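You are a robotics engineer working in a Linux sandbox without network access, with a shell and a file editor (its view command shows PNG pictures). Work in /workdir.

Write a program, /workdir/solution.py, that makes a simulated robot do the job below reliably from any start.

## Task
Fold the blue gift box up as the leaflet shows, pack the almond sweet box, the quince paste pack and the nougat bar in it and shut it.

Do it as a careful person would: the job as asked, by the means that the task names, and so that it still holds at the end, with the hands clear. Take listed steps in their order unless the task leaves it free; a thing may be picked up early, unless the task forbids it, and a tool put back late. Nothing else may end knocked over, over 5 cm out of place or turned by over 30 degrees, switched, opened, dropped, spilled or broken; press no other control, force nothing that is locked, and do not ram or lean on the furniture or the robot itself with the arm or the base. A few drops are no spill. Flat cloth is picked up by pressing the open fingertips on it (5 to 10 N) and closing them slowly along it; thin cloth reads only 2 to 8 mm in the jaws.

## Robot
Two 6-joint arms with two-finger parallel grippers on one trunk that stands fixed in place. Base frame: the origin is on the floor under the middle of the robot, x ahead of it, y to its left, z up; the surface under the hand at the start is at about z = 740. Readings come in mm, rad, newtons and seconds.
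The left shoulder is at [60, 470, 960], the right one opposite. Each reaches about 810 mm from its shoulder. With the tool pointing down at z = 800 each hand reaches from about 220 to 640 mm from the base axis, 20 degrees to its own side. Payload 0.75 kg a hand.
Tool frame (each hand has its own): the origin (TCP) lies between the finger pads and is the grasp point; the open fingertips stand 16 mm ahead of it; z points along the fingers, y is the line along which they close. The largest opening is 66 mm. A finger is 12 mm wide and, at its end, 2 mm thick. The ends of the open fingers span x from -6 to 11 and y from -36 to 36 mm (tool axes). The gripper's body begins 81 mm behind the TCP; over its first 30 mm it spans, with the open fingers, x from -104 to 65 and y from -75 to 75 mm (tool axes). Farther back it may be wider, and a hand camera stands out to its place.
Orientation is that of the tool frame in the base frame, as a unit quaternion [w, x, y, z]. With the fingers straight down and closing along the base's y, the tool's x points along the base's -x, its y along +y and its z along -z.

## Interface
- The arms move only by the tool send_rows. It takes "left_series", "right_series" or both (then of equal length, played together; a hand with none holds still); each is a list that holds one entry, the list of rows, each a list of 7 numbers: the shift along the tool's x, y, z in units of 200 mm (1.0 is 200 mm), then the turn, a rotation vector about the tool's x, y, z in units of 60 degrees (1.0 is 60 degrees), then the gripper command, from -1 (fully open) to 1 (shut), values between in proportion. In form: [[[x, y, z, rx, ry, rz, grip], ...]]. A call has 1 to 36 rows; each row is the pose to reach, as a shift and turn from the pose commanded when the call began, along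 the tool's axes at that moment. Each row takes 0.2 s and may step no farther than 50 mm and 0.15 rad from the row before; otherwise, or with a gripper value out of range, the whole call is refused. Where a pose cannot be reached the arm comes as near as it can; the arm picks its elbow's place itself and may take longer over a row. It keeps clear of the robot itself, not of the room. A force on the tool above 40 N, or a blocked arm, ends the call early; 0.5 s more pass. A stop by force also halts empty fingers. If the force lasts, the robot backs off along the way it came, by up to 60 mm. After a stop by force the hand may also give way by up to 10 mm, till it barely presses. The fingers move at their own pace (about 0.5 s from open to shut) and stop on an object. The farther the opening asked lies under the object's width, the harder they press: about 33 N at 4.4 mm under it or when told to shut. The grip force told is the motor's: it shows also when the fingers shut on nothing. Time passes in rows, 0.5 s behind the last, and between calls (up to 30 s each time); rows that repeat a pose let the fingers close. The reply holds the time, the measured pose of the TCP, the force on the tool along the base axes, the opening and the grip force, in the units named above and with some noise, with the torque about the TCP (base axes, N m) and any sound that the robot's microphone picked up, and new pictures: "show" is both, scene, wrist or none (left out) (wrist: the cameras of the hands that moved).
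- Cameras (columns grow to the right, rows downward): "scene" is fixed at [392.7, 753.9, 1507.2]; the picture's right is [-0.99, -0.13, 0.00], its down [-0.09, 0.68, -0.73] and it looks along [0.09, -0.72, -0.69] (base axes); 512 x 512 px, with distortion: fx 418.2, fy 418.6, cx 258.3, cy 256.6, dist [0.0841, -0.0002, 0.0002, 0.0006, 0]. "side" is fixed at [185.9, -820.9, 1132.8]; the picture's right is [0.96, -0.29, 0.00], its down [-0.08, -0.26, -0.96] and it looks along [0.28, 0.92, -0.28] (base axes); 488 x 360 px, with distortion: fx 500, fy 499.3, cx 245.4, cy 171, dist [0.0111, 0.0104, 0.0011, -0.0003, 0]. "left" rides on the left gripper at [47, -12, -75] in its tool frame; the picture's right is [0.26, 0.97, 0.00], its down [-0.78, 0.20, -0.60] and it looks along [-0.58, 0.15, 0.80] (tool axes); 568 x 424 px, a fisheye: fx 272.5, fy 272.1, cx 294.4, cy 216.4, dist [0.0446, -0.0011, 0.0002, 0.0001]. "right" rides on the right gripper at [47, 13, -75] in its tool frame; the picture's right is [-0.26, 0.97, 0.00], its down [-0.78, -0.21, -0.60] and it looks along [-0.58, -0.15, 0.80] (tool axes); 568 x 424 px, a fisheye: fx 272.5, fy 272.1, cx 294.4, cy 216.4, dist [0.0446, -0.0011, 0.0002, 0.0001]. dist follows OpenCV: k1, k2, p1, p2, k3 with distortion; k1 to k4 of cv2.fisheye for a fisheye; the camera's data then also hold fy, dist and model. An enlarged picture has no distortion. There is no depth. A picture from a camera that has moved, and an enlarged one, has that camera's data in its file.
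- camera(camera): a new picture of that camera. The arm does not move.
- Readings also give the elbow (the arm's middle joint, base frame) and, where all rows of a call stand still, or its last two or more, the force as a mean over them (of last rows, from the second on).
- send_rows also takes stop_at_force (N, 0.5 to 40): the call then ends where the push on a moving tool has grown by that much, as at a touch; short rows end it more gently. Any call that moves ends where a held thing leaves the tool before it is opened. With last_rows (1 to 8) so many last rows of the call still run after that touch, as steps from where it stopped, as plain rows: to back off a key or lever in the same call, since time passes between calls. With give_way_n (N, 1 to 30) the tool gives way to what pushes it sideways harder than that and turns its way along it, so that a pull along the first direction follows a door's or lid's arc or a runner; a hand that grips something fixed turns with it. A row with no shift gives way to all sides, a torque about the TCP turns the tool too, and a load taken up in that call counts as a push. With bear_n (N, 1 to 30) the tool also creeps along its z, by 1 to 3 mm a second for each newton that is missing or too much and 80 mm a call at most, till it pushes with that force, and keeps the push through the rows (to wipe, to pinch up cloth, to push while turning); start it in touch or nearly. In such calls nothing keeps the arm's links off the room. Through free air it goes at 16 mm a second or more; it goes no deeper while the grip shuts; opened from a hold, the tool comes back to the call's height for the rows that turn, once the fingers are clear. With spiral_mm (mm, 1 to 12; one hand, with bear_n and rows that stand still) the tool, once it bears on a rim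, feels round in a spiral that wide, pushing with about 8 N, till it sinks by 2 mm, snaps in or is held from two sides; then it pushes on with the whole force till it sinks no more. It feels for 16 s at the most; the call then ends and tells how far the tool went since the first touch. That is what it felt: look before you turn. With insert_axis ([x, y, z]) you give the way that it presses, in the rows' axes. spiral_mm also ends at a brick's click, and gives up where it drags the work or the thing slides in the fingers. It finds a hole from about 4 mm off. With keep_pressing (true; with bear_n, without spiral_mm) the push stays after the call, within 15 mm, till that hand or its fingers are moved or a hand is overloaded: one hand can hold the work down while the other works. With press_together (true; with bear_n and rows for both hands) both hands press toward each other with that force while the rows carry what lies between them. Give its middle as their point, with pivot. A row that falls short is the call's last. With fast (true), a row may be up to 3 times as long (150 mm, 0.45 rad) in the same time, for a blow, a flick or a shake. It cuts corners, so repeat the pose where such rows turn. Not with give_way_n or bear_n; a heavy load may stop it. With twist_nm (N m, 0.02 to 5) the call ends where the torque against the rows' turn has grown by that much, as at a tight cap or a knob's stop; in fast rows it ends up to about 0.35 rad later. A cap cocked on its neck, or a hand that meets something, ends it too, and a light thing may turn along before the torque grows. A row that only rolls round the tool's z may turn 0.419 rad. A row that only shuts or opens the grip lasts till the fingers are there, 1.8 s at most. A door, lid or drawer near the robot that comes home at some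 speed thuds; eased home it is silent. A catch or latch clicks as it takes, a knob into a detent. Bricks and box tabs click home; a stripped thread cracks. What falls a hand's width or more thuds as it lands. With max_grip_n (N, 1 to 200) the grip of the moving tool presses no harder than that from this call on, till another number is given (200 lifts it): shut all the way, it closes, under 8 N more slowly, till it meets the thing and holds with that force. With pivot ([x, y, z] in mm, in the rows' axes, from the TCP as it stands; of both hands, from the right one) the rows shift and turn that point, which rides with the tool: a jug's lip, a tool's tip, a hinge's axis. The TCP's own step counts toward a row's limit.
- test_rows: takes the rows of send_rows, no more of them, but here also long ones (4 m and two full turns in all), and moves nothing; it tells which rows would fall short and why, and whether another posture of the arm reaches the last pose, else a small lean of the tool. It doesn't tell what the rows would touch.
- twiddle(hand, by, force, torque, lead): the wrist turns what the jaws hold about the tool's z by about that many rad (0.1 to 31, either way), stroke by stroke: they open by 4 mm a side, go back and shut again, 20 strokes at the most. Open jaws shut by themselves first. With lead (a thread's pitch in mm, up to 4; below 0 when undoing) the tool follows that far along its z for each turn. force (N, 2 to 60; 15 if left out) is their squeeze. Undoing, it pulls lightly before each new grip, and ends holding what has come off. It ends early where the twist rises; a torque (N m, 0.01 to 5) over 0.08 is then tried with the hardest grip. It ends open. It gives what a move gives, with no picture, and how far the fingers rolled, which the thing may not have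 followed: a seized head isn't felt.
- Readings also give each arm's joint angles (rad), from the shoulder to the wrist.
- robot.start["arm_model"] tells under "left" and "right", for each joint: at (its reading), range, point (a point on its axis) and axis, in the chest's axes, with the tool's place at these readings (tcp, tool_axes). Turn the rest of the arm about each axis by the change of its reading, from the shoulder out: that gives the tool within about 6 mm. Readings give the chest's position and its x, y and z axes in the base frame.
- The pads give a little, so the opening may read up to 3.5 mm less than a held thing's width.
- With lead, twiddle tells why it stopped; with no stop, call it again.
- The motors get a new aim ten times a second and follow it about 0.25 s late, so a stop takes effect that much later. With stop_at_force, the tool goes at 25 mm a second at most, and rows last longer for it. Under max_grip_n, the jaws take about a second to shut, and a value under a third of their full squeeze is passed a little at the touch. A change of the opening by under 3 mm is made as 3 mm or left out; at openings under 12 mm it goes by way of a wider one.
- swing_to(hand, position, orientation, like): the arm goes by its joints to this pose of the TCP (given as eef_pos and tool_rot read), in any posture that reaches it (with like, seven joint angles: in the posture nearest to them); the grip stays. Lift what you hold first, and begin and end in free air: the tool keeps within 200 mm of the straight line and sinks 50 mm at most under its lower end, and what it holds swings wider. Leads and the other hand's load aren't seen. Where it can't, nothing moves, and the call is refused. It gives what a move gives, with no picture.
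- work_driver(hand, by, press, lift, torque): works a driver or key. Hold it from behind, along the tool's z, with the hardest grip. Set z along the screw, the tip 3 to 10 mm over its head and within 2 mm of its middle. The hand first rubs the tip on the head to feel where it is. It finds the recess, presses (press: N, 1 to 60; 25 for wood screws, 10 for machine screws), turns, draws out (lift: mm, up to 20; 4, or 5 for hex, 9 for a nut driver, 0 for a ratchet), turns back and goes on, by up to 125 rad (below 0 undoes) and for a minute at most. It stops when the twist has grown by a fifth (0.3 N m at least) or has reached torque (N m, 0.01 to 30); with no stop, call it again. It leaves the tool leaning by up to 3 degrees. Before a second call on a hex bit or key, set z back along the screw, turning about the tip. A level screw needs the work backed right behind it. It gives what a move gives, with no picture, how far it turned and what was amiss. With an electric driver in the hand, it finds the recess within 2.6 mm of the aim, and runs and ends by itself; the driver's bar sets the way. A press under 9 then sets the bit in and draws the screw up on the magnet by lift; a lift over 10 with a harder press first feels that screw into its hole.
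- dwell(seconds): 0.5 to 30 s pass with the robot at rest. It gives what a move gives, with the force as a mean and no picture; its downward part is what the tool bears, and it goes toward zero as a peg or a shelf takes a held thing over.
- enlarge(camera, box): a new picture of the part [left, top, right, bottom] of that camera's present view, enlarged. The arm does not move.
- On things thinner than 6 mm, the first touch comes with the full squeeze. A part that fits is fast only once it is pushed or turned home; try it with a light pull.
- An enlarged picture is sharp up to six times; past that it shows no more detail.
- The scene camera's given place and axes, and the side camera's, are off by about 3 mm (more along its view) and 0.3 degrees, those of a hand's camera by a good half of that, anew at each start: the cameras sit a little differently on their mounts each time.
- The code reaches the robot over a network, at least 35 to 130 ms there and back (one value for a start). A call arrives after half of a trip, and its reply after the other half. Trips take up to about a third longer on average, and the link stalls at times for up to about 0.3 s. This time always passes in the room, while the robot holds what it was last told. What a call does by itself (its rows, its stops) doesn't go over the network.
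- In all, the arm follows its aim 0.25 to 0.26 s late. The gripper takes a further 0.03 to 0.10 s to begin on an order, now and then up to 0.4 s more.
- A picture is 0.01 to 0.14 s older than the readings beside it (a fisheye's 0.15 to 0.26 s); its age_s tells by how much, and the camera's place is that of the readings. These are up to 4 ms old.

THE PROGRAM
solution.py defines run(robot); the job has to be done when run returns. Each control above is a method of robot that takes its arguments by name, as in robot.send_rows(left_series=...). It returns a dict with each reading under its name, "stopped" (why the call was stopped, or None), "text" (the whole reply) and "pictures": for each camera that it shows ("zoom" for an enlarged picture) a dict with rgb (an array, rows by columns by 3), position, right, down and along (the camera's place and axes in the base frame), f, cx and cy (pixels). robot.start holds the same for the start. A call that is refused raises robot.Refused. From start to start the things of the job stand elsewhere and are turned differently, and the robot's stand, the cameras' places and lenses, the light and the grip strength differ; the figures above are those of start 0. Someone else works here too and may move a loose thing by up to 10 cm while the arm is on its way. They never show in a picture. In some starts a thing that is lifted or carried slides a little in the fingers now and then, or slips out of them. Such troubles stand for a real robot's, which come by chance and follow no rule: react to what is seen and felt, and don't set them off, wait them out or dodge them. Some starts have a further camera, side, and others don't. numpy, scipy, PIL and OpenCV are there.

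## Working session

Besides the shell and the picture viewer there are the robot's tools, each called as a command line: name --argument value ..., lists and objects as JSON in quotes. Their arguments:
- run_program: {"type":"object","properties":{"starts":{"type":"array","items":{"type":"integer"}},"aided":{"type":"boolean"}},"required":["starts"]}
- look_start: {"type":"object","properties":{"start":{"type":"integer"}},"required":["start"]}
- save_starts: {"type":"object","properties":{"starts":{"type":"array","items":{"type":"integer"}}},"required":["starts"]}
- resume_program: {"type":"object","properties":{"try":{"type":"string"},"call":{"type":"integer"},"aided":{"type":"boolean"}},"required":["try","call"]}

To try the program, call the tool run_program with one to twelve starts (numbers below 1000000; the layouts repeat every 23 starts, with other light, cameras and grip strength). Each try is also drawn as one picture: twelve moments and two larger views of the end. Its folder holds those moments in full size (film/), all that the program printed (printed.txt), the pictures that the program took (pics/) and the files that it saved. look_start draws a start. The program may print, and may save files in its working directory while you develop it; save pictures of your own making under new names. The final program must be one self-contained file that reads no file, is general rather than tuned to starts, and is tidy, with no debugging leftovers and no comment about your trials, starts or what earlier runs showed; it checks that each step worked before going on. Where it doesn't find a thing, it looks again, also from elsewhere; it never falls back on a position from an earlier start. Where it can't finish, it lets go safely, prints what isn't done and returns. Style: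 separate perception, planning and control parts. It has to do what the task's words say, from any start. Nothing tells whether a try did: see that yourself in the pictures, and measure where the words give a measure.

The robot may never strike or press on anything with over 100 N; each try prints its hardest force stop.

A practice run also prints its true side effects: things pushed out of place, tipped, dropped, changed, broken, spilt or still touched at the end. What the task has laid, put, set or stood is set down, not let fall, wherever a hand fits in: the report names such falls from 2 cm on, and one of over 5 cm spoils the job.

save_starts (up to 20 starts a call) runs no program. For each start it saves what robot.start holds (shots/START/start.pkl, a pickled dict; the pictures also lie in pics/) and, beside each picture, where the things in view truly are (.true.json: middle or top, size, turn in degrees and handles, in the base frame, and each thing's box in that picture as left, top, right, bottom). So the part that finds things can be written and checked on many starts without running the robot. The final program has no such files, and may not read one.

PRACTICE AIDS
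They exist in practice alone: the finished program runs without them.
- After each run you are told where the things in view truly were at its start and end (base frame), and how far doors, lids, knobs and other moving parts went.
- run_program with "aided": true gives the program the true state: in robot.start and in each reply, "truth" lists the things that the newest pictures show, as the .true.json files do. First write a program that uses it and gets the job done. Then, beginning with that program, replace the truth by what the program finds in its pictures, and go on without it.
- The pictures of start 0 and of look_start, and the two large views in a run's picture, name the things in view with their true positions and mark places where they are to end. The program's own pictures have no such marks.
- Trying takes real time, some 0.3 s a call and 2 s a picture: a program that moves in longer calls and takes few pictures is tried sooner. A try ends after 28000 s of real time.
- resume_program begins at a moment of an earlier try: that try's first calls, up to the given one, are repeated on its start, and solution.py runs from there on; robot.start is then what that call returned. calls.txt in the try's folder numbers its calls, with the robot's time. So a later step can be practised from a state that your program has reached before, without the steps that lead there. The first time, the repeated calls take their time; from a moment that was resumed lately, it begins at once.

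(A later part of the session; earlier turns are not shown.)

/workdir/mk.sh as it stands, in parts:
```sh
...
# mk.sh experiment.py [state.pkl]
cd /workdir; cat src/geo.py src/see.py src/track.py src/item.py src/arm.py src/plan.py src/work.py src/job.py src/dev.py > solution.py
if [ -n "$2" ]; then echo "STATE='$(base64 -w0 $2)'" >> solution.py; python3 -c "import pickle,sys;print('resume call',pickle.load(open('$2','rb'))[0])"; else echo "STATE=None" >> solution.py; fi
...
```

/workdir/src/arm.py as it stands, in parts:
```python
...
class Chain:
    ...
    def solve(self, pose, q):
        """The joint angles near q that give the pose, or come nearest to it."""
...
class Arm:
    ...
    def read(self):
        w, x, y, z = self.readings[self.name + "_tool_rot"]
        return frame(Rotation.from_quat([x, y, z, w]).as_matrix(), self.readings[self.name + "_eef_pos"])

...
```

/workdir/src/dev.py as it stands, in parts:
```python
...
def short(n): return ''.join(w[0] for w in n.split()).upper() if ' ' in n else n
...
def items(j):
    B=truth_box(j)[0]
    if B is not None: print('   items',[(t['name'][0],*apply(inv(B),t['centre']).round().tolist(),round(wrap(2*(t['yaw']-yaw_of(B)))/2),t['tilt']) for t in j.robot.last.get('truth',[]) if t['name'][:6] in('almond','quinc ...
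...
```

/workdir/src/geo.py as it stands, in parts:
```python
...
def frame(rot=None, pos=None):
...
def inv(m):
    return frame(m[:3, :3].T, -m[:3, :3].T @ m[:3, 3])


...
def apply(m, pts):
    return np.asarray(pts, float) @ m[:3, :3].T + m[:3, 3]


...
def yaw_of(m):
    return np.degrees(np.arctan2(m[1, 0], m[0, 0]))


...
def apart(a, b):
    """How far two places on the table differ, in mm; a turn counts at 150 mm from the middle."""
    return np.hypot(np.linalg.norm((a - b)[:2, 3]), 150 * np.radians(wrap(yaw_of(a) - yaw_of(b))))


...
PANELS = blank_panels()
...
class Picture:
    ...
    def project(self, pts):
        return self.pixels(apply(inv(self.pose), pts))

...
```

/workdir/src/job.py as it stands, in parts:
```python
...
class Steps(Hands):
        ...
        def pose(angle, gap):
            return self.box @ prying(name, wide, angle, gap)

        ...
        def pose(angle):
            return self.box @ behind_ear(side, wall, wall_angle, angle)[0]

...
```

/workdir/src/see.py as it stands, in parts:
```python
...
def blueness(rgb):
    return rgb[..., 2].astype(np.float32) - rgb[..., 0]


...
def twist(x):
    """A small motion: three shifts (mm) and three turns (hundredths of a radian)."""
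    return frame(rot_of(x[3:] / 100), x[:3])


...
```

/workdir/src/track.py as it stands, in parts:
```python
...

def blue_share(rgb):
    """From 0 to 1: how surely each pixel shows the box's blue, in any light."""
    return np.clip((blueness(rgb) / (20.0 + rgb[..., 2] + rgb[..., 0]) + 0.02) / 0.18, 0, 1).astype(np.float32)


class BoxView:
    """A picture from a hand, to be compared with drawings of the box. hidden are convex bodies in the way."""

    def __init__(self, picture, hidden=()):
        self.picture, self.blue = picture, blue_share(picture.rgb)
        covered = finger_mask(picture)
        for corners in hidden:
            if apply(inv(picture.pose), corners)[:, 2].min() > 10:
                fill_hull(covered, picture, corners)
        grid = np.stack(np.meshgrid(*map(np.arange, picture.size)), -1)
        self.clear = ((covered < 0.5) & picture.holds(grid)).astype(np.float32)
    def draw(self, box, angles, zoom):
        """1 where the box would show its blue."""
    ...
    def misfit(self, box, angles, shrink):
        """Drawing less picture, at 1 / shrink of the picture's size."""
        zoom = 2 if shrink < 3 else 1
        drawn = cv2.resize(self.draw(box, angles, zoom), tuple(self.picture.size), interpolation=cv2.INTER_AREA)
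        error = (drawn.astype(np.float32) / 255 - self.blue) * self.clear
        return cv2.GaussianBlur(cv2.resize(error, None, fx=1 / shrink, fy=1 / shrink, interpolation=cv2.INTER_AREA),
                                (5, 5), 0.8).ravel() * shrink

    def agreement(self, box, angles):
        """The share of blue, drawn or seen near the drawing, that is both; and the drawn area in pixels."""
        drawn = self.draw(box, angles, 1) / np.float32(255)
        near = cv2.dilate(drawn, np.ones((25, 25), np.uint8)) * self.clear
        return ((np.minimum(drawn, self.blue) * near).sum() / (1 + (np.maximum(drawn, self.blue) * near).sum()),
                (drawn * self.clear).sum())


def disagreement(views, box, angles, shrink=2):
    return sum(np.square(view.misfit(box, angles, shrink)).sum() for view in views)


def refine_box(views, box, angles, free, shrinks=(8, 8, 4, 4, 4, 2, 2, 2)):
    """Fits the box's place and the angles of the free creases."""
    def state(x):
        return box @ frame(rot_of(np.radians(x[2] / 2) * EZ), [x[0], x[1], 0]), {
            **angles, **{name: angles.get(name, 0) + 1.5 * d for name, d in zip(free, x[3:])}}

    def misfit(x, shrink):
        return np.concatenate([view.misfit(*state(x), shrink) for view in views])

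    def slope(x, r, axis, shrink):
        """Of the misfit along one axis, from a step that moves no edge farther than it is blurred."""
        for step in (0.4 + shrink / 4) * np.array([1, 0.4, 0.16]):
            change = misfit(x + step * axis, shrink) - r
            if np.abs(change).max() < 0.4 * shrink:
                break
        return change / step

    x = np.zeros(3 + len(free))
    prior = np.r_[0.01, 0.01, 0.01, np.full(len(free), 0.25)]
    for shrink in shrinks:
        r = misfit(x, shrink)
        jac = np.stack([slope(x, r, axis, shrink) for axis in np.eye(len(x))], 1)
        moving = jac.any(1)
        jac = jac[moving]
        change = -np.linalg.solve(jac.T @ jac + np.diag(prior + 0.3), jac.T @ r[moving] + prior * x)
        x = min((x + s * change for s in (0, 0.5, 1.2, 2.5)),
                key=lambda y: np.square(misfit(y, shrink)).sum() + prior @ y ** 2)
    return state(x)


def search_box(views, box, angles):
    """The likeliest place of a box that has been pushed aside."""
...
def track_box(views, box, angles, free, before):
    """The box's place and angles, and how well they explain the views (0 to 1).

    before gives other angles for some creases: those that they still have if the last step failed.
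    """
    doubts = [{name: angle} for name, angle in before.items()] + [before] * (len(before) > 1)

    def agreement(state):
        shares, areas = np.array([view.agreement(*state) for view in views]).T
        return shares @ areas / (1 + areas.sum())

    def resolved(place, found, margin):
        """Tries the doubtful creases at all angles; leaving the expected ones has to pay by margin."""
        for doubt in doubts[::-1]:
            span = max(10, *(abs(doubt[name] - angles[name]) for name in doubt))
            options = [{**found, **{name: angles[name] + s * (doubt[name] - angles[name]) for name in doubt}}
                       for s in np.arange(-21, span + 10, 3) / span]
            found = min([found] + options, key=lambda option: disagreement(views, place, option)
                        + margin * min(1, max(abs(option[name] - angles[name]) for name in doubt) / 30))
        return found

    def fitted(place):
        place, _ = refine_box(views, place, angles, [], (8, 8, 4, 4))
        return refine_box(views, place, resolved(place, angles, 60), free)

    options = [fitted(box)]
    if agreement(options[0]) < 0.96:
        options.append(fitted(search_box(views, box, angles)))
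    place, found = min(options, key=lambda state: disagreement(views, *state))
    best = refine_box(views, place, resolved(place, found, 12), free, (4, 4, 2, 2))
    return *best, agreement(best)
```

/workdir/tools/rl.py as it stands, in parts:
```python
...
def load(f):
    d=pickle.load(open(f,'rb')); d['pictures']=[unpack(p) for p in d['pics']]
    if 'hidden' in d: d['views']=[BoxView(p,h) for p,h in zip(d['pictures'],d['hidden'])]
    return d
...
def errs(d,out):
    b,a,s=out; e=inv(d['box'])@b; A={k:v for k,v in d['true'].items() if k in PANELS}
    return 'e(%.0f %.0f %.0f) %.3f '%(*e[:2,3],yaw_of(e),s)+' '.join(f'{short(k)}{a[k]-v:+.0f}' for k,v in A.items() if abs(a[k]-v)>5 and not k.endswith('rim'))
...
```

resume_program --try "067_start2" --call 701 --aided true

```text
start 2: the program ran to its end; ended at 1557 s after 19 calls; force stops 0; side effects: sweet box front is still touched; sweet box flap is still touched; picture: runs/068_start2/film.png
truly, at the start (base frame, mm): blue gift box middle [387.0, 148.0, 741.0], turned -126.0 degrees; almond sweet box middle [348.0, -175.0, 761.0], turned 18.0 degrees; blue gift box inside top [390.0, 146.0, 743.0], turned -126.0 degrees; quince paste pack middle [371.0, -259.0, 761.0], turned 9.0 degrees; nougat bar middle [392.0, -336.0, 762.0], turned 19.0 degrees; sweets board middle [370.0, -254.0, 746.0], turned 15.0 degrees; blue gift box right lid wing middle [471.0, -35.0, 741.0], turned to 0.0 degrees (shut 90.0, open 0.0); blue gift box right back ear middle [393.0, 8.0, 741.0], turned to 0.0 degrees (shut 90.0, open 0.0); blue gift box right front ear middle [252.0, 109.0, 741.0], turned to -0.0 degrees (shut 90.0, open 0.0); blue gift box right inner wall middle [277.0, -6.0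, 741.0], turned to 0.0 degrees (shut 90.0, open 0.0); blue gift box right outer wall middle [317.0, 50.0, 741.0], turned to -0.0 degrees (shut 90.0, open 0.0); blue gift box right wall top middle [297.0, 22.0, 741.0], turned to 0.0 degrees (shut 90.0, open 0.0); blue gift box front wall middle [315.0, 199.0, 741.0], turned to 0.0 degrees (shut 90.0, open 0.0); blue gift box back wall middle [458.0, 97.0, 741.0], turned to -0.0 degrees (shut 90.0, open 0.0); blue gift box lid middle [529.0, 47.0, 741.0], turned to -0.0 degrees (shut 90.0, open 0.0); blue gift box tuck flap middle [596.0, -1.0, 741.0], turned to -0.0 degrees (shut 90.0, open 0.0)
truly, at the end (base frame, mm): blue gift box middle [339.0, 111.0, 741.0], turned -101.0 degrees; almond sweet box middle [338.0, 66.0, 752.0], turned 170.0 degrees; blue gift box inside top [342.0, 110.0, 743.0], turned -101.0 degrees; quince paste pack middle [350.0, 154.0, 752.0], turned 170.0 degrees; nougat bar middle [345.0, 112.0, 753.0], turned 169.0 degrees; blue gift box front wall middle [283.0, 121.0, 773.0], turned to 90.4 degrees (shut 90.0, open 0.0); blue gift box tuck flap middle [442.0, 91.0, 933.0], turned to 5.1 degrees (shut 90.0, open 0.0); blue gift box left front ear middle [324.0, 200.0, 771.0], turned to 89.5 degrees (shut 90.0, open 0.0); blue gift box left inner wall middle [354.0, 191.0, 773.0], turned to 86.7 degrees (shut 90.0, open 0.0); blue gift box left wall top middle [354.0, 194.0, 804.0], turned to 92.7 degrees (shut 90.0, open 0.0); blue gift box left lid wing middle [414.0, 189.0, 863.0], turned to 51.5 degrees (shut 90.0, open 0.0); blue gift box left outer wall middle [355.0, 198.0, 773.0], turned to 89.6 degrees (shut 90.0, open 0.0); blue gift box lid middle [414.0, 97.0, 855.0], turned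 to -23.2 degrees (shut 90.0, open 0.0); blue gift box right inner wall middle [323.0, 31.0, 774.0], turned to 89.3 degrees (shut 90.0, open 0.0); blue gift box right wall top middle [323.0, 27.0, 805.0], turned to 90.0 degrees (shut 90.0, open 0.0); blue gift box left back ear middle [385.0, 189.0, 771.0], turned to 89.5 degrees (shut 90.0, open 0.0)
truly, parts that move: blue gift box right lid wing turns from 90 (shut) to 0 (open) degrees: 0 at the start, 0 to 162.9 on the way, 96.7 at the end; blue gift box right back ear turns from 90 (shut) to 0 (open) degrees: 0 at the start, 0 to 89.8 on the way, 89.5 at the end; blue gift box right front ear turns from 90 (shut) to 0 (open) degrees: -0 at the start, -0 to 89.8 on the way, 89.5 at the end; blue gift box right inner wall turns from 90 (shut) to 0 (open) degrees: 0 at the start, 0 to 112.2 on the way, 89.3 at the end; blue gift box right outer wall turns from 90 (shut) to 0 (open) degrees: -0 at the start, -0 to 90.2 on the way, 89.6 at the end; blue gift box right wall top turns from 90 (shut) to 0 (open) degrees: 0 at the start, 0 to 94.5 on the way, 90 at the end; blue gift box front wall turns from 90 (shut) to 0 (open) degrees: 0 at the start, 0 to 90.7 on the way, 90.4 at the end; blue gift box back wall turns from 90 (shut) to 0 (open) degrees: -0 at the start, -0 to 90.8 on the way, 90.6 at the end
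#707 345,106,-10 0.92  e(8 -2 1)  SYNC
(np.float64(-20.430478790738032), np.float64(3.9439941974262105)) right 50.222172512935124
ease 35.71411911700705 37.233575654441815 [21.1 34.3 81.2 59.  77.6 88.5]
#708 before l [112.5  74.1 213.3] F [0 0 2] g66 dB [ 0  0 -1]  tuck=10
#712 at l [103.7  36.4 188.3] F [ 0 -1  3] g66 dB [ 0  0 -1]  lid=-26
[[ 1.   0.  -0.   1.2]
 [-0.   1.  -0.   0.6]
 [ 0.   0.   1.   0.4]
 [ 0.   0.   0.   1. ]]
#717 shut l [104.4  36.2 187.6] F [ 1 -1  3] g2 dB [ 0  0 -1]  lid=-23 tuck=5
```

```bash
cd /workdir; ls runs/068_start2/pics runs/068_start2; python3 tools/rl.py runs/068_start2/look_0707.pkl; cat tools/mont.py | head -20
```

```text
runs/068_start2:
calls.txt
film
film.png
look_0707.pkl
pics
printed.txt
solution.py
state_0707.pkl

runs/068_start2/pics:
766_left.json
766_left.png
769_left.json
769_left.png
773_left.json
773_left.png
776_left.json
776_left.png
777_zoom.json
777_zoom.png
780_left.json
780_left.png
781_zoom.json
781_zoom.png
782_zoom.json
782_zoom.png
785_left.json
785_left.png
786_zoom.json
786_zoom.png
args [337.4 108.9 -10.8] {'front': 90, 'back': 90, 'lid': -37, 'tuck': 4, 'LFE': 90, 'LBE': 90, 'LO': 90, 'LR': 93, 'LI': 87, 'LW': 52, 'RFE': 90, 'RBE': 90, 'RO': 90, 'RR': 90, 'RI': 89, 'RW': 92} {}
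true [337.4 109.9 -10.8] {'front': 90, 'LFE': 90, 'LI': 87, 'LR': 93, 'LO': 90, 'RFE': 90, 'RI': 89, 'RR': 90, 'LBE': 90, 'back': 91, 'RO': 90}
2.335263967514038
e(8 -2 1) 0.923  dis 7682.1587 true 8348.451
from truth e(7 -2 1) 0.000  7654.626
import sys, cv2, numpy as np
def mont(files, cols, out, scale=1.0, label=True):
    ims=[cv2.imread(f) for f in files]
    ims=[(i if i is not None else np.zeros((100,100,3),np.uint8)) for i in ims]
    h=max(i.shape[0] for i in ims); w=max(i.shape[1] for i in ims)
    rows=(len(ims)+cols-1)//cols
    M=np.zeros((rows*h,cols*w,3),np.uint8)
    for k,(i,f) in enumerate(zip(ims,files)):
        i=i.copy()
        if label: cv2.putText(i,f[-32:],(3,14),0,0.45,(0,255,255),1)
        M[(k//cols)*h:(k//cols)*h+i.shape[0],(k%cols)*w:(k%cols)*w+i.shape[1]]=i
    if scale!=1: M=cv2.resize(M,None,fx=scale,fy=scale,interpolation=cv2.INTER_AREA if scale<1 else cv2.INTER_CUBIC)
    cv2.imwrite(out,M)
if __name__=='__main__':
    mont(sys.argv[4:],int(sys.argv[2]),sys.argv[1],float(sys.argv[3]))
```

View /workdir/view/m.png

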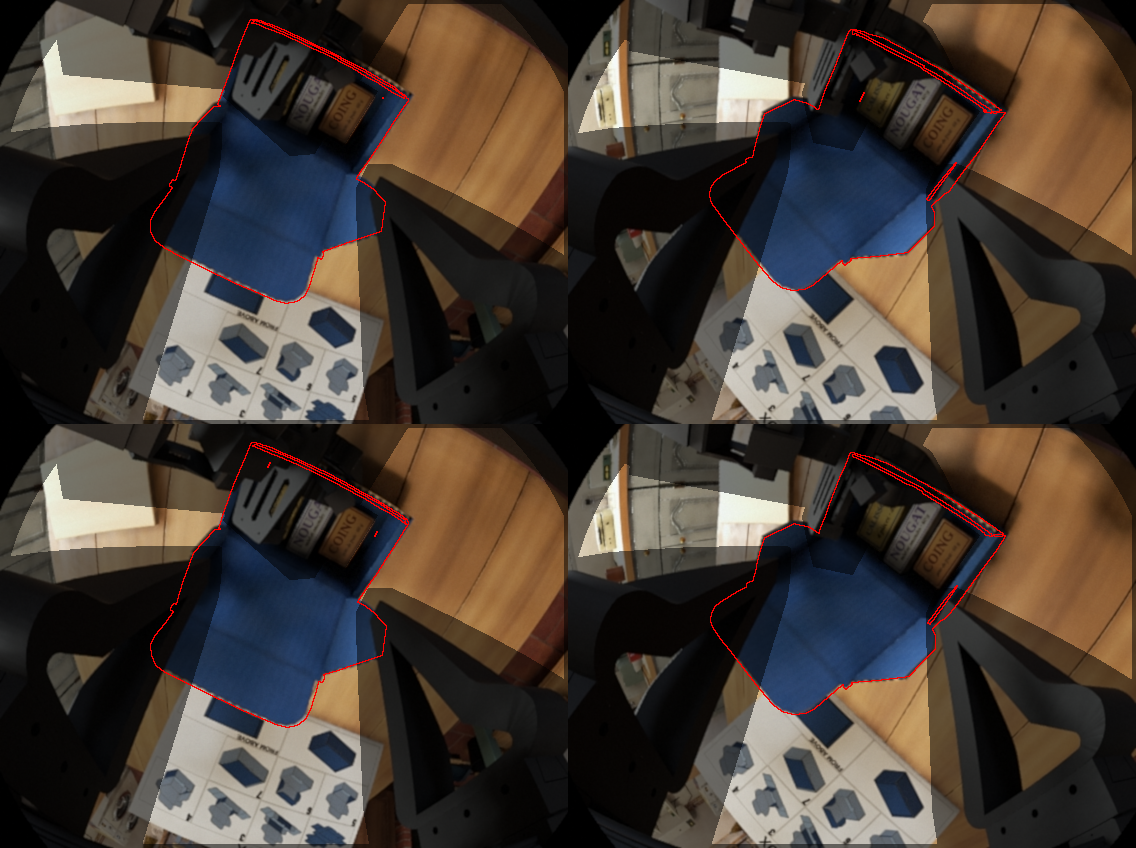

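```bash
cd /workdir && cat > /tmp/a.py <<'E'
import sys
__name__='m'
exec(open('/workdir/tools/rl.py').read())
K={}
for f in sys.argv[1:]:
    d=load(f); K.update({k:v for k,v in d['true'].items() if k in PANELS}); A={**d['args'][1],**{k:v for k,v in d['true'].items() if k in PANELS}}
    print(f[-8:],[short(k) for k in PANELS if k not in d['true'] and k!='floor'],errs(d,d['out']))
    for v in d['views'][:2]:
        P=v.picture.pose.copy()
        def res(x,s):
            v.picture.pose=frame(pos=P[:3,3])@twist(x)@frame(P[:3,:3]); return np.r_[v.misfit(d['box'],A,s),x*.3]
        x=np.zeros(6); c0=(res(x,2)**2).sum()
        for s in(8,4,4,4,2,2,2,2):
            r=res(x,s); J=np.stack([(res(x+h*e,s)-r)/h for e,h in zip(np.eye(6),[1,1,1,.3,.3,.3])],1)
            dx=-np.linalg.solve(J.T@J+.1*np.eye(6),J.T@r); x=min((x+k*dx for k in(0,.5,1,2)),key=lambda y:(res(y,s)**2).sum())
        print('   cam',P[:3,3].round(),'shift',x[:3],'turn deg',x[3:]*.573,'cost %.0f -> %.0f'%(c0,(res(x,2)**2).sum()))
E
python3 /tmp/a.py runs/067_start2/look_0{353,378,429,442,485,513,642,676}.pkl
```

```text
0353.pkl ['lid', 'RBE', 'RO', 'RR', 'RW'] e(-3 -1 -0) 0.979 LBE+6 RI-5
   cam [ 220.  168. 1115.] shift [-2.6  0.9  3. ] turn deg [-0.2 -0.   0.1] cost 3658 -> 3030
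   cam [ 219.  345. 1074.] shift [-4.8  5.   5.7] turn deg [-0.2 -0.1 -0.2] cost 4436 -> 3277
0378.pkl ['RBE'] e(2 0 1) 0.953 lid-8 LFE+8
   cam [ 334.  143. 1124.] shift [1.6 1.  0.7] turn deg [-0.   0.4 -0.3] cost 2963 -> 2932
   cam [ 332.  321. 1080.] shift [ 0.  -2.9  1.7] turn deg [ 0.5  0.1 -0.2] cost 4257 -> 4232
0429.pkl ['tuck', 'LR', 'LI', 'LW', 'RW'] e(2 0 0) 0.968 
   cam [ 347.  110. 1097.] shift [ 1.3  3.3 -0.5] turn deg [-0.6  0.5 -0.4] cost 3289 -> 3089
   cam [ 344.  274. 1060.] shift [ 1.8 -1.5 -1.8] turn deg [ 0.1  0.4 -0.2] cost 3768 -> 3632
0442.pkl ['lid', 'tuck', 'LR', 'LW', 'RW'] e(5 1 2) 0.946 LFE-5
   cam [ 348.   94. 1095.] shift [1.  0.2 0.1] turn deg [ 0.4  0.6 -0.6] cost 3441 -> 3239
   cam [ 346.  256. 1060.] shift [ 3.3  2.3 -1.3] turn deg [-0.   0.5 -0.9] cost 3634 -> 3521
0485.pkl ['lid', 'tuck', 'LBE', 'LW', 'RW'] e(6 0 1) 0.967 
   cam [ 335.   88. 1100.] shift [-3.9 -1.9  0.6] turn deg [ 0.5  0.1 -1.3] cost 2614 -> 2491
   cam [ 335.  251. 1062.] shift [ 3.9  1.5 -0.4] turn deg [-0.1  0.7 -0.9] cost 2953 -> 2857
0513.pkl ['RFE', 'RBE', 'RO', 'RI'] e(7 0 0) 0.967 front-5
   cam [ 267.  112. 1097.] shift [2.  2.  0.2] turn deg [-0.5  0.6 -0.3] cost 4116 -> 4011
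   cam [ 267.  271. 1062.] shift [ 3.2  0.8 -0.5] turn deg [-0.3  0.9 -0. ] cost 2662 -> 2577
0642.pkl ['RFE'] e(9 0 1) 0.912 tuck-7 front+6 back+5
   cam [ 270.   57. 1099.] shift [ 1.5 -4.7 -0.4] turn deg [0.9 0.8 0.4] cost 3680 -> 3405
   cam [ 269.  221. 1061.] shift [12.5  2.1  3.2] turn deg [ 0.3  2.2 -2.6] cost 3677 -> 3436
0676.pkl ['RFE'] e(10 -1 1) 0.907 tuck-18 front+6 back+6
   cam [ 263.   86. 1104.] shift [5.6 1.3 2.5] turn deg [-0.1  1.5 -0. ] cost 3700 -> 3532
   cam [ 262.  248. 1065.] shift [7.9 2.9 1.6] turn deg [-0.   1.4 -1.1] cost 3725 -> 3583
```

```bash
cd /workdir && cat > /tmp/a.py <<'E'
import sys
__name__='m'
exec(open('/workdir/tools/rl.py').read())
d=load(sys.argv[1]); A={**d['args'][1],**{k:v for k,v in d['true'].items() if k in PANELS}}
rows=[]
for st in((d['box'],A),d['out'][:2]):
    r=[]
    for v in d['views'][:2]:
        dr=cv2.resize(v.draw(*st,2),tuple(v.picture.size),interpolation=cv2.INTER_AREA)/255
        e=(dr-v.blue)*v.clear; im=np.dstack([np.clip(-e,0,1)*255,v.clear*50+v.blue*40,np.clip(e,0,1)*255]).astype(np.uint8)
        px=v.picture.project(apply(d['box'],[40,0,80])).astype(int); x,y=max(0,px[0]-160),max(0,px[1]-150)
        r.append(im[y:y+300,x:x+320])
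    rows.append(np.hstack(r))
cv2.imwrite('view/m.png',cv2.resize(np.vstack(rows),None,fx=1.7,fy=1.7,interpolation=cv2.INTER_NEAREST))
print({short(k):round(v) for k,v in A.items()});print({short(k):round(v) for k,v in d['out'][1].items()})
E
python3 /tmp/a.py runs/067_start2/look_0513.pkl
```

```text
{'floor': 0, 'front': 90, 'back': 89, 'lid': -30, 'tuck': 10, 'LFE': 90, 'LBE': 90, 'LO': 90, 'LR': 93, 'LI': 86, 'LW': 0, 'RFE': 90, 'RBE': 90, 'RO': 90, 'RR': 90, 'RI': 90, 'RW': 0}
{'floor': 0, 'front': 85, 'back': 93, 'lid': -31, 'tuck': 5, 'LFE': 90, 'LBE': 90, 'LO': 90, 'LR': 90, 'LI': 90, 'LW': 1, 'RFE': 90, 'RBE': 90, 'RO': 90, 'RR': 90, 'RI': 90, 'RW': 0}
```

View /workdir/view/m.png

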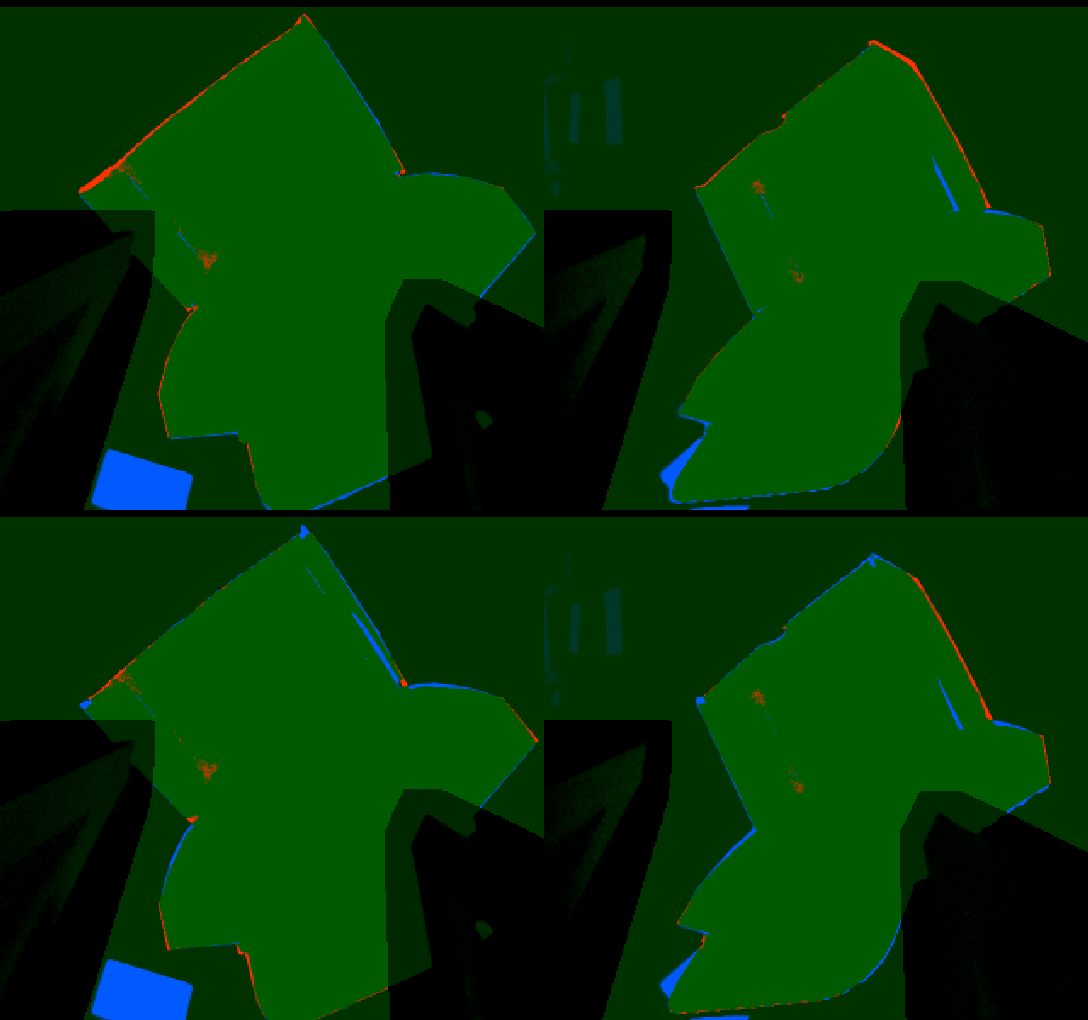

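```bash
cd /workdir && cat tools/rl_all.py; ls runs/*/look_*.pkl | wc -l; ls runs/*/look_*.pkl | cut -d/ -f2 | sort | uniq -c
```

```text
exec(open('/workdir/tools/rl.py').read().split("if __name__")[0])
from multiprocessing import Pool
cv2.setNumThreads(1)
def one(f):
    d=load(f)
    if d['box'] is None: return None
    t=time.process_time(); out=track_box(d['views'],*d['args']); t=time.process_time()-t
    return f[5:].replace('start','').replace('/look','').replace('.pkl',''),apart(d['box'],out[0]),errs(d,out),disagreement(d['views'],*out[:2]),t
if __name__=='__main__':
    lim=float(os.environ.get('LIM',4)); R=[r for r in Pool(2).map(one,sys.argv[1:]) if r]
    for r in R:
        if r[1]>lim or len(R)<14: print(r[0],r[2],'dis %.0f t%.1f'%r[3:])
    print('n',len(R),'mean %.2f'%np.mean([r[1] for r in R]),'dis %.0f'%np.mean([r[3] for r in R]),'t %.1f'%np.mean([r[4] for r in R]))
173
     11 061_start1
     11 061_start14
     12 061_start2
     13 061_start20
      6 061_start6
     10 061_start8
     21 062_start1
     21 062_start14
     21 062_start2
     26 062_start20
     20 067_start2
      1 068_start2
```

```bash
cd /workdir && cp src/track.py /tmp/track0.py && python3 - <<'E'
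s=open('src/track.py').read()
old=s[s.index('def blue_share'):s.index('class BoxView')]
new='''def blue_share(rgb):
    """From 0 to 1: how much of each pixel shows the box's blue, in any light.

    At its borders the colours on both sides are unmixed: else shaded blue would lose to a bright table.
    """
    blue, near = blueness(rgb), np.ones((5, 5), np.uint8)
    share = np.clip((blue / (20.0 + rgb[..., 2] + rgb[..., 0]) + 0.02) / 0.18, 0, 1).astype(np.float32)
    smooth = cv2.GaussianBlur(blue, (3, 3), 0.6)
    low, high = cv2.erode(smooth, near, iterations=2), cv2.dilate(smooth, near, iterations=1)
    inside = cv2.medianBlur(share, 3)
    beside = (cv2.dilate(inside, near) > 0.8) & (cv2.erode(inside, near) < 0.2) & (high > low + 15)
    return np.where(beside, np.clip((blue - low) / (high - low + 1e-3), 0, 1), share)


'''
open('src/track.py','w').write(s.replace(old,new))
E
cat > tools/bias.py <<'E'
exec(open('/workdir/tools/rl.py').read().split("if __name__")[0])
from multiprocessing import Pool
cv2.setNumThreads(1)
if os.environ.get('PATCH'): exec(open(os.environ['PATCH']).read())
def one(f):
    d=load(f)
    if d['box'] is None: return None
    T={k:v for k,v in d['true'].items() if k in PANELS}; A={**d['args'][1],**T}
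    free=[k for k in d['args'][2] if not(k in('front','back') and 'right outer' not in d['args'][2] and A['right outer']>80)]
    b,a=refine_box(d['views'],d['box'],A,free,(4,4,2,2,2)); e=inv(d['box'])@b
    ag=np.array([v.agreement(b,a) for v in d['views']]).T
    return f[5:].replace('start','').replace('/look','').replace('.pkl',''),np.r_[e[:2,3],yaw_of(e)],{k:a[k]-T[k] for k in free if k in T and not k.endswith(('rim','inner'))},ag[0]@ag[1]/ag[1].sum()
if __name__=='__main__':
    R=[r for r in Pool(2).map(one,sys.argv[1:]) if r]
    for r in R:
        if np.abs(r[1]).max()>float(os.environ.get('LIM',3)): print(r[0],r[1],{short(k):round(v) for k,v in r[2].items() if abs(v)>4})
    E=np.array([r[1] for r in R]); print('n',len(R),'mean',E.mean(0),'rms',np.sqrt((E**2).mean(0)),'angles rms %.2f'%np.sqrt(np.mean([v*v for r in R for v in r[2].values()])),'agree %.3f min %.3f'%(np.mean([r[3] for r in R]),min(r[3] for r in R)))
E
sed -n '/^def blue_share/,/^class BoxView/p' /tmp/track0.py | head -4 > /tmp/p0.py
echo old; PATCH=/tmp/p0.py python3 tools/bias.py runs/067_start2/look_*.pkl; echo new; python3 tools/bias.py runs/067_start2/look_*.pkl
```

```text
old
067_2_0642 [3.2 0.1 1.2] {}
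067_2_0729 [ 3.1 -1.   1.3] {}
067_2_0755 [ 3.5 -0.8  1.3] {}
n 20 mean [ 1.9 -0.1  0.6] rms [2.1 0.8 0.8] angles rms 2.37 agree 0.949 min 0.914
new
n 20 mean [1.3 0.4 0.5] rms [1.4 0.9 0.7] angles rms 2.13 agree 0.940 min 0.912
```

```bash
cd /workdir && python3 - <<'E'
s=open('src/track.py').read()
s=s.replace("prior = np.r_[0.01, 0.01, 0.01, np.full(len(free), 0.25)]","prior = np.r_[np.full(3, firm), np.full(len(free), 0.25)]")
s=s.replace('def refine_box(views, box, angles, free, shrinks=(8, 8, 4, 4, 4, 2, 2, 2)):\n    """Fits the box\'s place and the angles of the free creases."""','def refine_box(views, box, angles, free, shrinks=(8, 8, 4, 4, 4, 2, 2, 2), firm=3.0):\n    """Fits the box\'s place, which is held so firmly, and the angles of the free creases."""')
open('src/track.py','w').write(s)
s=open('tools/rl_all.py').read()
s=s.replace("    t=time.process_time(); out","""    b,a,free,before=d['args']
    if 'right outer' not in free and a['right outer']>80: d['args']=(b,{**a,'front':90,'back':90},[k for k in free if k not in('front','back')],before)
    if os.environ.get('FROMTRUE') and apart(b,d['box'])<12: d['args']=(d['box'],*d['args'][1:])
    t=time.process_time(); out""").replace("def one(f)","if os.environ.get('PATCH'): exec(open(os.environ['PATCH']).read())\ndef one(f)")
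open('tools/rl_all.py','w').write(s)
E
FROMTRUE=1 LIM=3 python3 tools/rl_all.py runs/06[78]_start2/look_*.pkl;  LIM=3 python3 tools/rl_all.py runs/06[78]_start2/look_*.pkl
```

```text
067_2_0353 e(-4 1 -1) 0.960 LI-6 dis 6425 t6.7
067_2_0442 e(1 3 1) 0.948  dis 6618 t4.2
067_2_0485 e(2 1 1) 0.966  dis 5451 t2.2
067_2_0642 e(4 0 2) 0.909 tuck-6 dis 6881 t2.1
067_2_0676 e(2 0 1) 0.908 tuck-11 RW-5 dis 6970 t2.8
067_2_0742 e(1 -0 1) 0.921  dis 7629 t2.3
067_2_0755 e(3 0 1) 0.918  dis 7690 t2.2
n 21 mean 2.73 dis 7011 t 2.9
067_2_0353 e(-5 1 -1) 0.959 LI-7 dis 6460 t6.9
067_2_0442 e(2 3 1) 0.947  dis 6629 t3.8
067_2_0485 e(2 2 1) 0.965  dis 5447 t2.6
067_2_0642 e(4 0 2) 0.908 tuck-9 dis 6893 t3.1
067_2_0676 e(2 -0 1) 0.911 RW-7 dis 6956 t3.2
067_2_0715 e(2 -0 1) 0.924  dis 7453 t2.7
067_2_0742 e(1 -0 1) 0.921  dis 7629 t2.7
067_2_0755 e(3 0 1) 0.918  dis 7690 t2.7
n 21 mean 2.83 dis 7015 t 3.3
```

```bash
cd /workdir && LIM=4 python3 tools/rl_all.py runs/062_start*/look_*.pkl
```

```text
062_14_0275 e(4 1 0) 0.955 RBE+29 RFE-7 dis 4366 t3.4
062_14_0297 e(7 0 0) 0.954 front-6 LI+9 dis 4353 t4.3
062_2_0276 e(4 -0 0) 0.955 RBE+9 RFE-8 dis 6533 t3.9
062_2_0298 e(5 -1 0) 0.960 LI+10 dis 6228 t4.1
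062_20_0326 e(5 -0 1) 0.948 RBE+27 RFE-10 dis 3558 t4.6
062_20_0348 e(7 0 1) 0.949 LI+6 dis 3479 t3.8
062_20_0432 e(4 1 0) 0.961 LFE-5 dis 3771 t2.4
062_20_0446 e(4 -0 1) 0.957 LFE-6 dis 3766 t5.4
062_20_0458 e(4 1 1) 0.957 LFE-6 dis 3805 t4.9
062_20_0470 e(5 1 0) 0.956 LFE-6 dis 3816 t5.4
062_20_0482 e(6 -1 1) 0.956 LFE-6 dis 3825 t5.2
n 89 mean 1.85 dis 5108 t 2.3
```

```bash
cd /workdir && python3 tools/mont.py view/m.png 3 0.8 runs/068_start2/pics/{776_left,780_left,785_left,777_zoom,781_zoom,786_zoom}.png
```

```text
(no output)
```

View /workdir/view/m.png

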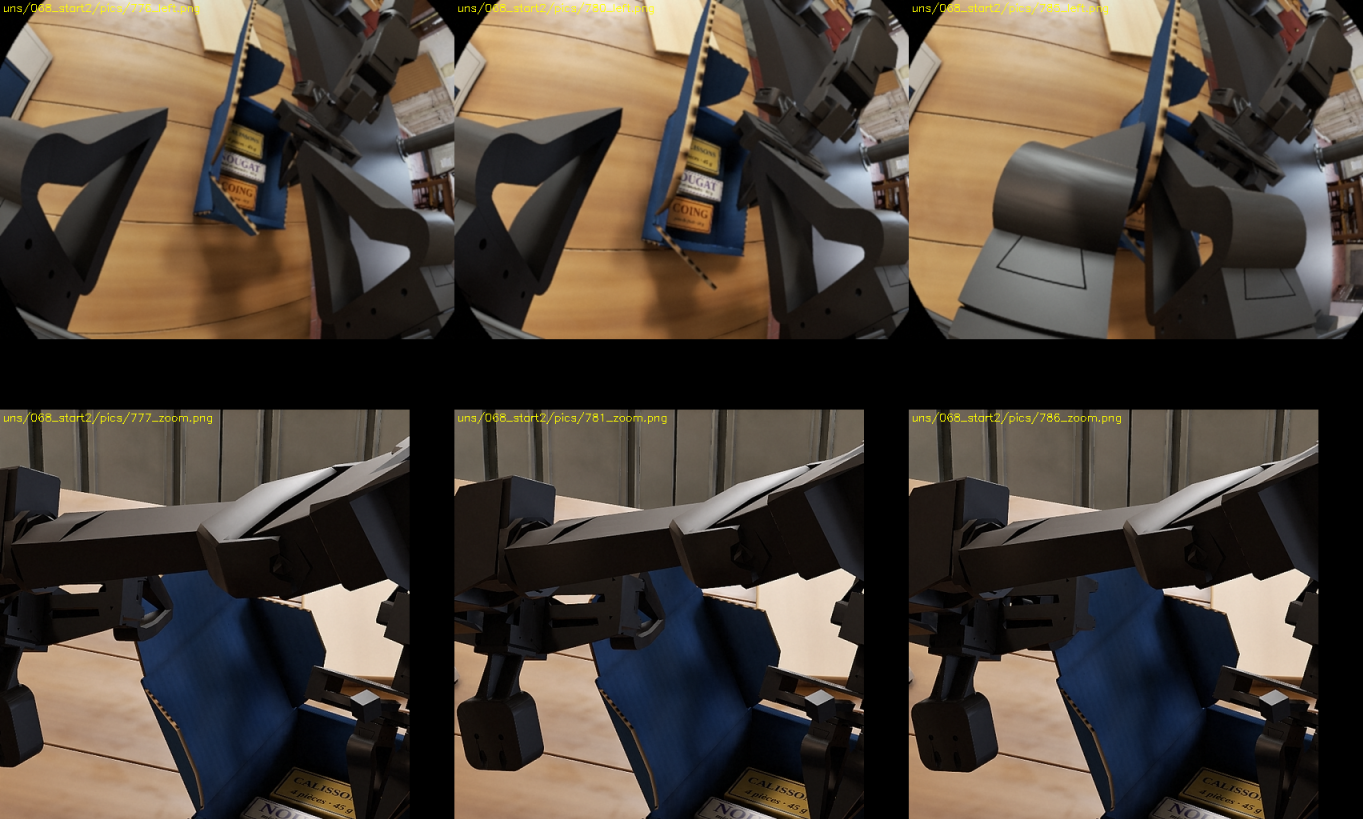

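```bash
cd /workdir && F="runs/062_start14/look_0{275,297}.pkl runs/062_start2/look_0{276,298}.pkl runs/062_start20/look_0{326,348,432,482}.pkl"; F=$(eval echo $F)
echo 'refine_box.__defaults__=(refine_box.__defaults__[0],0.01)' > /tmp/p1.py; cat /tmp/p0.py /tmp/p1.py > /tmp/p2.py
echo old blue, firm; PATCH=/tmp/p0.py python3 tools/rl_all.py $F; echo new blue, loose; PATCH=/tmp/p1.py python3 tools/rl_all.py $F; echo old, loose; PATCH=/tmp/p2.py python3 tools/rl_all.py $F
```

```text
old blue, firm
062_14_0275 e(1 0 0) 0.974 RBE+28 dis 4034 t1.4
062_14_0297 e(4 1 0) 0.972 LI+12 dis 3948 t1.8
062_2_0276 e(3 -0 0) 0.971 LFE-6 RBE+9 RFE-7 dis 6314 t3.1
062_2_0298 e(3 -1 0) 0.975 LI+12 dis 6034 t1.8
062_20_0326 e(5 1 1) 0.962 LFE-9 RBE+26 RFE-7 dis 3193 t4.0
062_20_0348 e(6 0 0) 0.961 LI+14 lid-6 dis 3126 t4.0
062_20_0432 e(4 0 1) 0.971 LFE-5 RFE+7 dis 3452 t2.8
062_20_0482 e(5 -1 1) 0.966 LFE-6 dis 3527 t2.4
n 8 mean 4.07 dis 4204 t 2.7
new blue, loose
062_14_0275 e(2 1 0) 0.960 RBE+27 dis 4206 t3.0
062_14_0297 e(3 0 0) 0.964  dis 4018 t4.0
062_2_0276 e(3 0 0) 0.960 RBE+20 RFE-6 dis 6356 t3.3
062_2_0298 e(3 -1 0) 0.962  dis 6138 t4.0
062_20_0326 e(5 1 1) 0.954 RBE+28 RFE-7 dis 3437 t3.3
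062_20_0348 e(5 0 0) 0.953  dis 3317 t4.6
062_20_0432 e(5 1 0) 0.961 LFE-5 dis 3785 t2.2
062_20_0482 e(5 -0 1) 0.956 LFE-6 dis 3820 t5.4
n 8 mean 3.97 dis 4385 t 3.7
old, loose
062_14_0275 e(2 0 -0) 0.976 LFE-5 RBE+26 dis 3999 t1.6
062_14_0297 e(1 0 0) 0.976 LI+6 dis 3823 t2.2
062_2_0276 e(2 -0 0) 0.975  dis 6234 t2.3
062_2_0298 e(1 -1 0) 0.977  dis 5970 t2.6
062_20_0326 e(4 1 1) 0.966 LFE-8 RBE+28 RFE-6 dis 3097 t2.2
062_20_0348 e(3 -0 0) 0.966  dis 2968 t2.7
062_20_0432 e(4 0 1) 0.971 LFE-5 RFE+7 dis 3450 t3.7
062_20_0482 e(4 -0 0) 0.968 LFE-6 LI+8 dis 3465 t3.5
n 8 mean 2.70 dis 4126 t 2.6
```

```bash
cd /workdir && F="runs/062_start14/look_0{275,297}.pkl runs/062_start2/look_0{276,298}.pkl runs/062_start20/look_0{326,348,432,482}.pkl"; F=$(eval echo $F)
G="runs/067_start2/look_0{353,442,485,513,623,642,676,701,729,755}.pkl runs/068_start2/look_0707.pkl";G=$(eval echo $G)
for f in 0.01 0.7; do (cat /tmp/p0.py; echo "refine_box.__defaults__=(refine_box.__defaults__[0],$f)") > /tmp/p2.py; echo old $f; PATCH=/tmp/p2.py python3 tools/rl_all.py $G; done;  PATCH=/tmp/p2.py python3 tools/rl_all.py $F | tail -1; tail -1 /tmp/p2.py > /tmp/p3.py; echo new .7;  PATCH=/tmp/p3.py python3 tools/rl_all.py $G
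```

```text
old 0.01
067_2_0353 e(-3 -1 -0) 0.979 LBE+6 RI-5 dis 6203 t3.8
067_2_0442 e(2 3 1) 0.950 LI-7 dis 6715 t4.5
067_2_0485 e(2 1 1) 0.971  dis 5419 t3.4
067_2_0513 e(2 -0 0) 0.969  dis 6708 t1.3
067_2_0623 e(3 0 -0) 0.951  dis 7056 t3.4
067_2_0642 e(3 -0 1) 0.920  dis 6947 t3.3
067_2_0676 e(7 -1 2) 0.894 tuck-31 RW-6 dis 7582 t3.8
067_2_0701 e(3 -1 1) 0.929  dis 6535 t3.8
067_2_0729 e(7 -2 1) 0.921  dis 7736 t3.5
067_2_0755 e(6 -1 1) 0.918  dis 7690 t2.9
068_2_0707 e(8 -2 1) 0.923  dis 7682 t2.8
n 11 mean 5.07 dis 6934 t 3.3
old 0.7
067_2_0353 e(-4 -1 -0) 0.978 front+5 LBE+7 dis 6211 t2.7
067_2_0442 e(2 2 1) 0.952  dis 6687 t4.9
067_2_0485 e(2 1 1) 0.970 LI-6 dis 5416 t3.0
067_2_0513 e(2 -0 0) 0.968  dis 6719 t1.2
067_2_0623 e(3 0 -0) 0.950  dis 7047 t3.1
067_2_0642 e(3 -0 1) 0.922  dis 6942 t3.0
067_2_0676 e(6 -1 2) 0.894 tuck-30 RW-6 dis 7548 t3.2
067_2_0701 e(3 -1 1) 0.931  dis 6545 t2.9
067_2_0729 e(4 -1 1) 0.923  dis 7635 t3.3
067_2_0755 e(4 -1 1) 0.926  dis 7608 t3.3
068_2_0707 e(6 -2 1) 0.922  dis 7616 t2.4
n 11 mean 4.41 dis 6907 t 3.0
n 8 mean 3.14 dis 4131 t 3.4
new .7
067_2_0353 e(-2 0 -0) 0.963  dis 6364 t6.2
067_2_0442 e(2 4 1) 0.943 LBE+6 dis 6741 t5.0
067_2_0485 e(2 1 1) 0.966  dis 5443 t2.8
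067_2_0513 e(1 -0 0) 0.957  dis 6878 t2.6
067_2_0623 e(2 -0 -0) 0.939  dis 7148 t2.9
067_2_0642 e(4 0 2) 0.908  dis 6925 t2.7
067_2_0676 e(2 0 1) 0.911 RW-7 dis 6961 t3.1
067_2_0701 e(3 0 1) 0.919  dis 6512 t3.2
067_2_0729 e(1 -0 1) 0.921  dis 7621 t2.4
067_2_0755 e(4 0 1) 0.914  dis 7738 t3.2
068_2_0707 e(4 -1 1) 0.917  dis 7649 t3.1
n 11 mean 3.64 dis 6907 t 3.4
```

```bash
cd /workdir && G="runs/067_start2/look_0{513,531,623,642,676,701,729,755}.pkl runs/068_start2/look_0707.pkl";G=$(eval echo $G)
for f in 3 10; do (cat /tmp/p0.py; echo "refine_box.__defaults__=(refine_box.__defaults__[0],$f)") > /tmp/p2.py; echo old $f; FROMTRUE=1 PATCH=/tmp/p2.py python3 tools/rl_all.py $G; done; tail -1 /tmp/p2.py > /tmp/p3.py; echo new 10; FROMTRUE=1  PATCH=/tmp/p3.py python3 tools/rl_all.py $G
```

```text
old 3
067_2_0513 e(2 0 0) 0.969  dis 6710 t1.4
067_2_0531 e(3 0 -0) 0.969  dis 6782 t1.1
067_2_0623 e(3 0 -0) 0.951  dis 7068 t2.5
067_2_0642 e(3 -0 1) 0.917 tuck-7 dis 6974 t2.3
067_2_0676 e(5 -0 2) 0.894 tuck-21 dis 7511 t2.9
067_2_0701 e(2 -1 1) 0.932  dis 6530 t3.7
067_2_0729 e(4 -1 1) 0.923  dis 7624 t3.0
067_2_0755 e(4 -0 1) 0.923  dis 7633 t2.4
068_2_0707 e(4 -1 1) 0.927  dis 7546 t3.6
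n 9 mean 4.04 dis 7153 t 2.5
old 10
067_2_0513 e(3 0 0) 0.966  dis 6742 t1.2
067_2_0531 e(3 0 -0) 0.969  dis 6786 t1.3
067_2_0623 e(3 -0 -0) 0.951  dis 7042 t3.4
067_2_0642 e(3 -0 1) 0.921 tuck-6 dis 6903 t3.3
067_2_0676 e(4 -1 1) 0.899 tuck-28 dis 7369 t3.3
067_2_0701 e(3 -0 1) 0.925  dis 6538 t2.9
067_2_0729 e(1 -1 1) 0.930  dis 7542 t3.5
067_2_0755 e(3 -0 1) 0.926  dis 7599 t3.0
068_2_0707 e(2 -1 1) 0.931  dis 7479 t2.3
n 9 mean 3.26 dis 7111 t 2.7
new 10
067_2_0513 e(2 0 0) 0.955  dis 6952 t2.4
067_2_0531 e(1 0 -0) 0.958  dis 6975 t2.3
067_2_0623 e(1 0 -0) 0.940  dis 7133 t3.4
067_2_0642 e(2 0 1) 0.917  dis 6768 t3.4
067_2_0676 e(2 -0 1) 0.908 tuck-22 dis 6978 t3.5
067_2_0701 e(2 0 1) 0.926  dis 6499 t2.9
067_2_0729 e(0 0 0) 0.923  dis 7608 t3.7
067_2_0755 e(2 0 1) 0.921  dis 7631 t3.6
068_2_0707 e(1 -0 0) 0.926  dis 7532 t2.4
n 9 mean 2.18 dis 7119 t 3.1
```

```bash
cd /workdir && cp /tmp/track0.py src/track.py && python3 - <<'E'
s=open('src/track.py').read()
s=s.replace("prior = np.r_[0.01, 0.01, 0.01, np.full(len(free), 0.25)]","prior = np.r_[np.full(3, firm), np.full(len(free), 0.25 + firm / 8)]")
s=s.replace('def refine_box(views, box, angles, free, shrinks=(8, 8, 4, 4, 4, 2, 2, 2)):\n    """Fits the box\'s place and the angles of the free creases."""','def refine_box(views, box, angles, free, shrinks=(8, 8, 4, 4, 4, 2, 2, 2), firm=0.01):\n    """Fits the box\'s place and the angles of the free creases; firm is the cost of changing them."""')
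s=s.replace('''    def fitted(place):
        place, _ = refine_box(views, place, angles, [], (8, 8, 4, 4))
        return refine_box(views, place, resolved(place, angles, 60), free)
''','''    def fitted(place):
        place, _ = refine_box(views, place, angles, [], (8, 8, 4, 4), firm)
        return refine_box(views, place, resolved(place, angles, 60), free, firm=firm)
''')
s=s.replace("best = refine_box(views, place, resolved(place, found, 12), free, (4, 4, 2, 2))","best = refine_box(views, place, resolved(place, found, 12), free, (4, 4, 2, 2), firm)")
s=s.replace('''    doubts = [{name: angle} for name, angle in before.items()] + [before] * (len(before) > 1)
''','''    doubts = [{name: angle} for name, angle in before.items()] + [before] * (len(before) > 1)
    # With all walls up, little of the outline tells a shift of the box from a tilt of its lid.
    firm = 8.0 if angles["left outer"] > 78 else 0.01
''')
s=s.replace('''    options = [fitted(box)]
    if agreement(options[0]) < 0.96:
        options.append(fitted(search_box(views, box, angles)))
    place, found = min(options, key=lambda state: disagreement(views, *state))
''','''    place, found = fitted(box)
    if agreement((place, found)) < 0.96:
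        other = fitted(search_box(views, box, angles))
        if disagreement(views, *other) + 30 * firm < disagreement(views, place, found):
            place, found = other
''')
open('src/track.py','w').write(s)
E
G="runs/067_start2/look_0{485,513,531,623,642,676,701,729,755}.pkl runs/068_start2/look_0707.pkl";G=$(eval echo $G);  FROMTRUE=1 python3 tools/rl_all.py $G; python3 tools/rl.py runs/067_start2/look_0676.pkl
```

```text
067_2_0485 e(2 1 1) 0.971  dis 5407 t2.3
067_2_0513 e(2 0 0) 0.969  dis 6725 t0.9
067_2_0531 e(3 0 -0) 0.969  dis 6789 t1.1
067_2_0623 e(2 0 -0) 0.951  dis 7035 t2.7
067_2_0642 e(3 -0 1) 0.920  dis 6927 t2.4
067_2_0676 e(5 -1 1) 0.896  dis 7526 t2.8
067_2_0701 e(3 -1 1) 0.930  dis 6528 t3.1
067_2_0729 e(1 -1 0) 0.930  dis 7543 t2.2
067_2_0755 e(2 -0 1) 0.928  dis 7577 t2.2
068_2_0707 e(1 -2 0) 0.929  dis 7486 t2.2
n 10 mean 3.15 dis 6954 t 2.2
args [335.4 106.9 -11.3] {'front': 90, 'back': 89, 'lid': -22, 'tuck': 10, 'LFE': 90, 'LBE': 90, 'LO': 90, 'LR': 93, 'LI': 86, 'RFE': 90, 'RBE': 90, 'RO': 90, 'RR': 90, 'RI': 89, 'RW': 88} {'right wing': 0.3}
true [335.4 107.9 -11.3] {'tuck': 10, 'RW': 97, 'lid': -29, 'RR': 90, 'LR': 93, 'front': 90, 'RI': 89, 'RO': 90, 'back': 90, 'RBE': 90, 'LFE': 90, 'LO': 90, 'LI': 86, 'LBE': 90}
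3.067548990249634
e(6 -1 1) 0.915 tuck-5 dis 7054.1406 true 7424.1123
from truth e(7 -1 1) 0.000 tuck-12 front-5 7105.309
```

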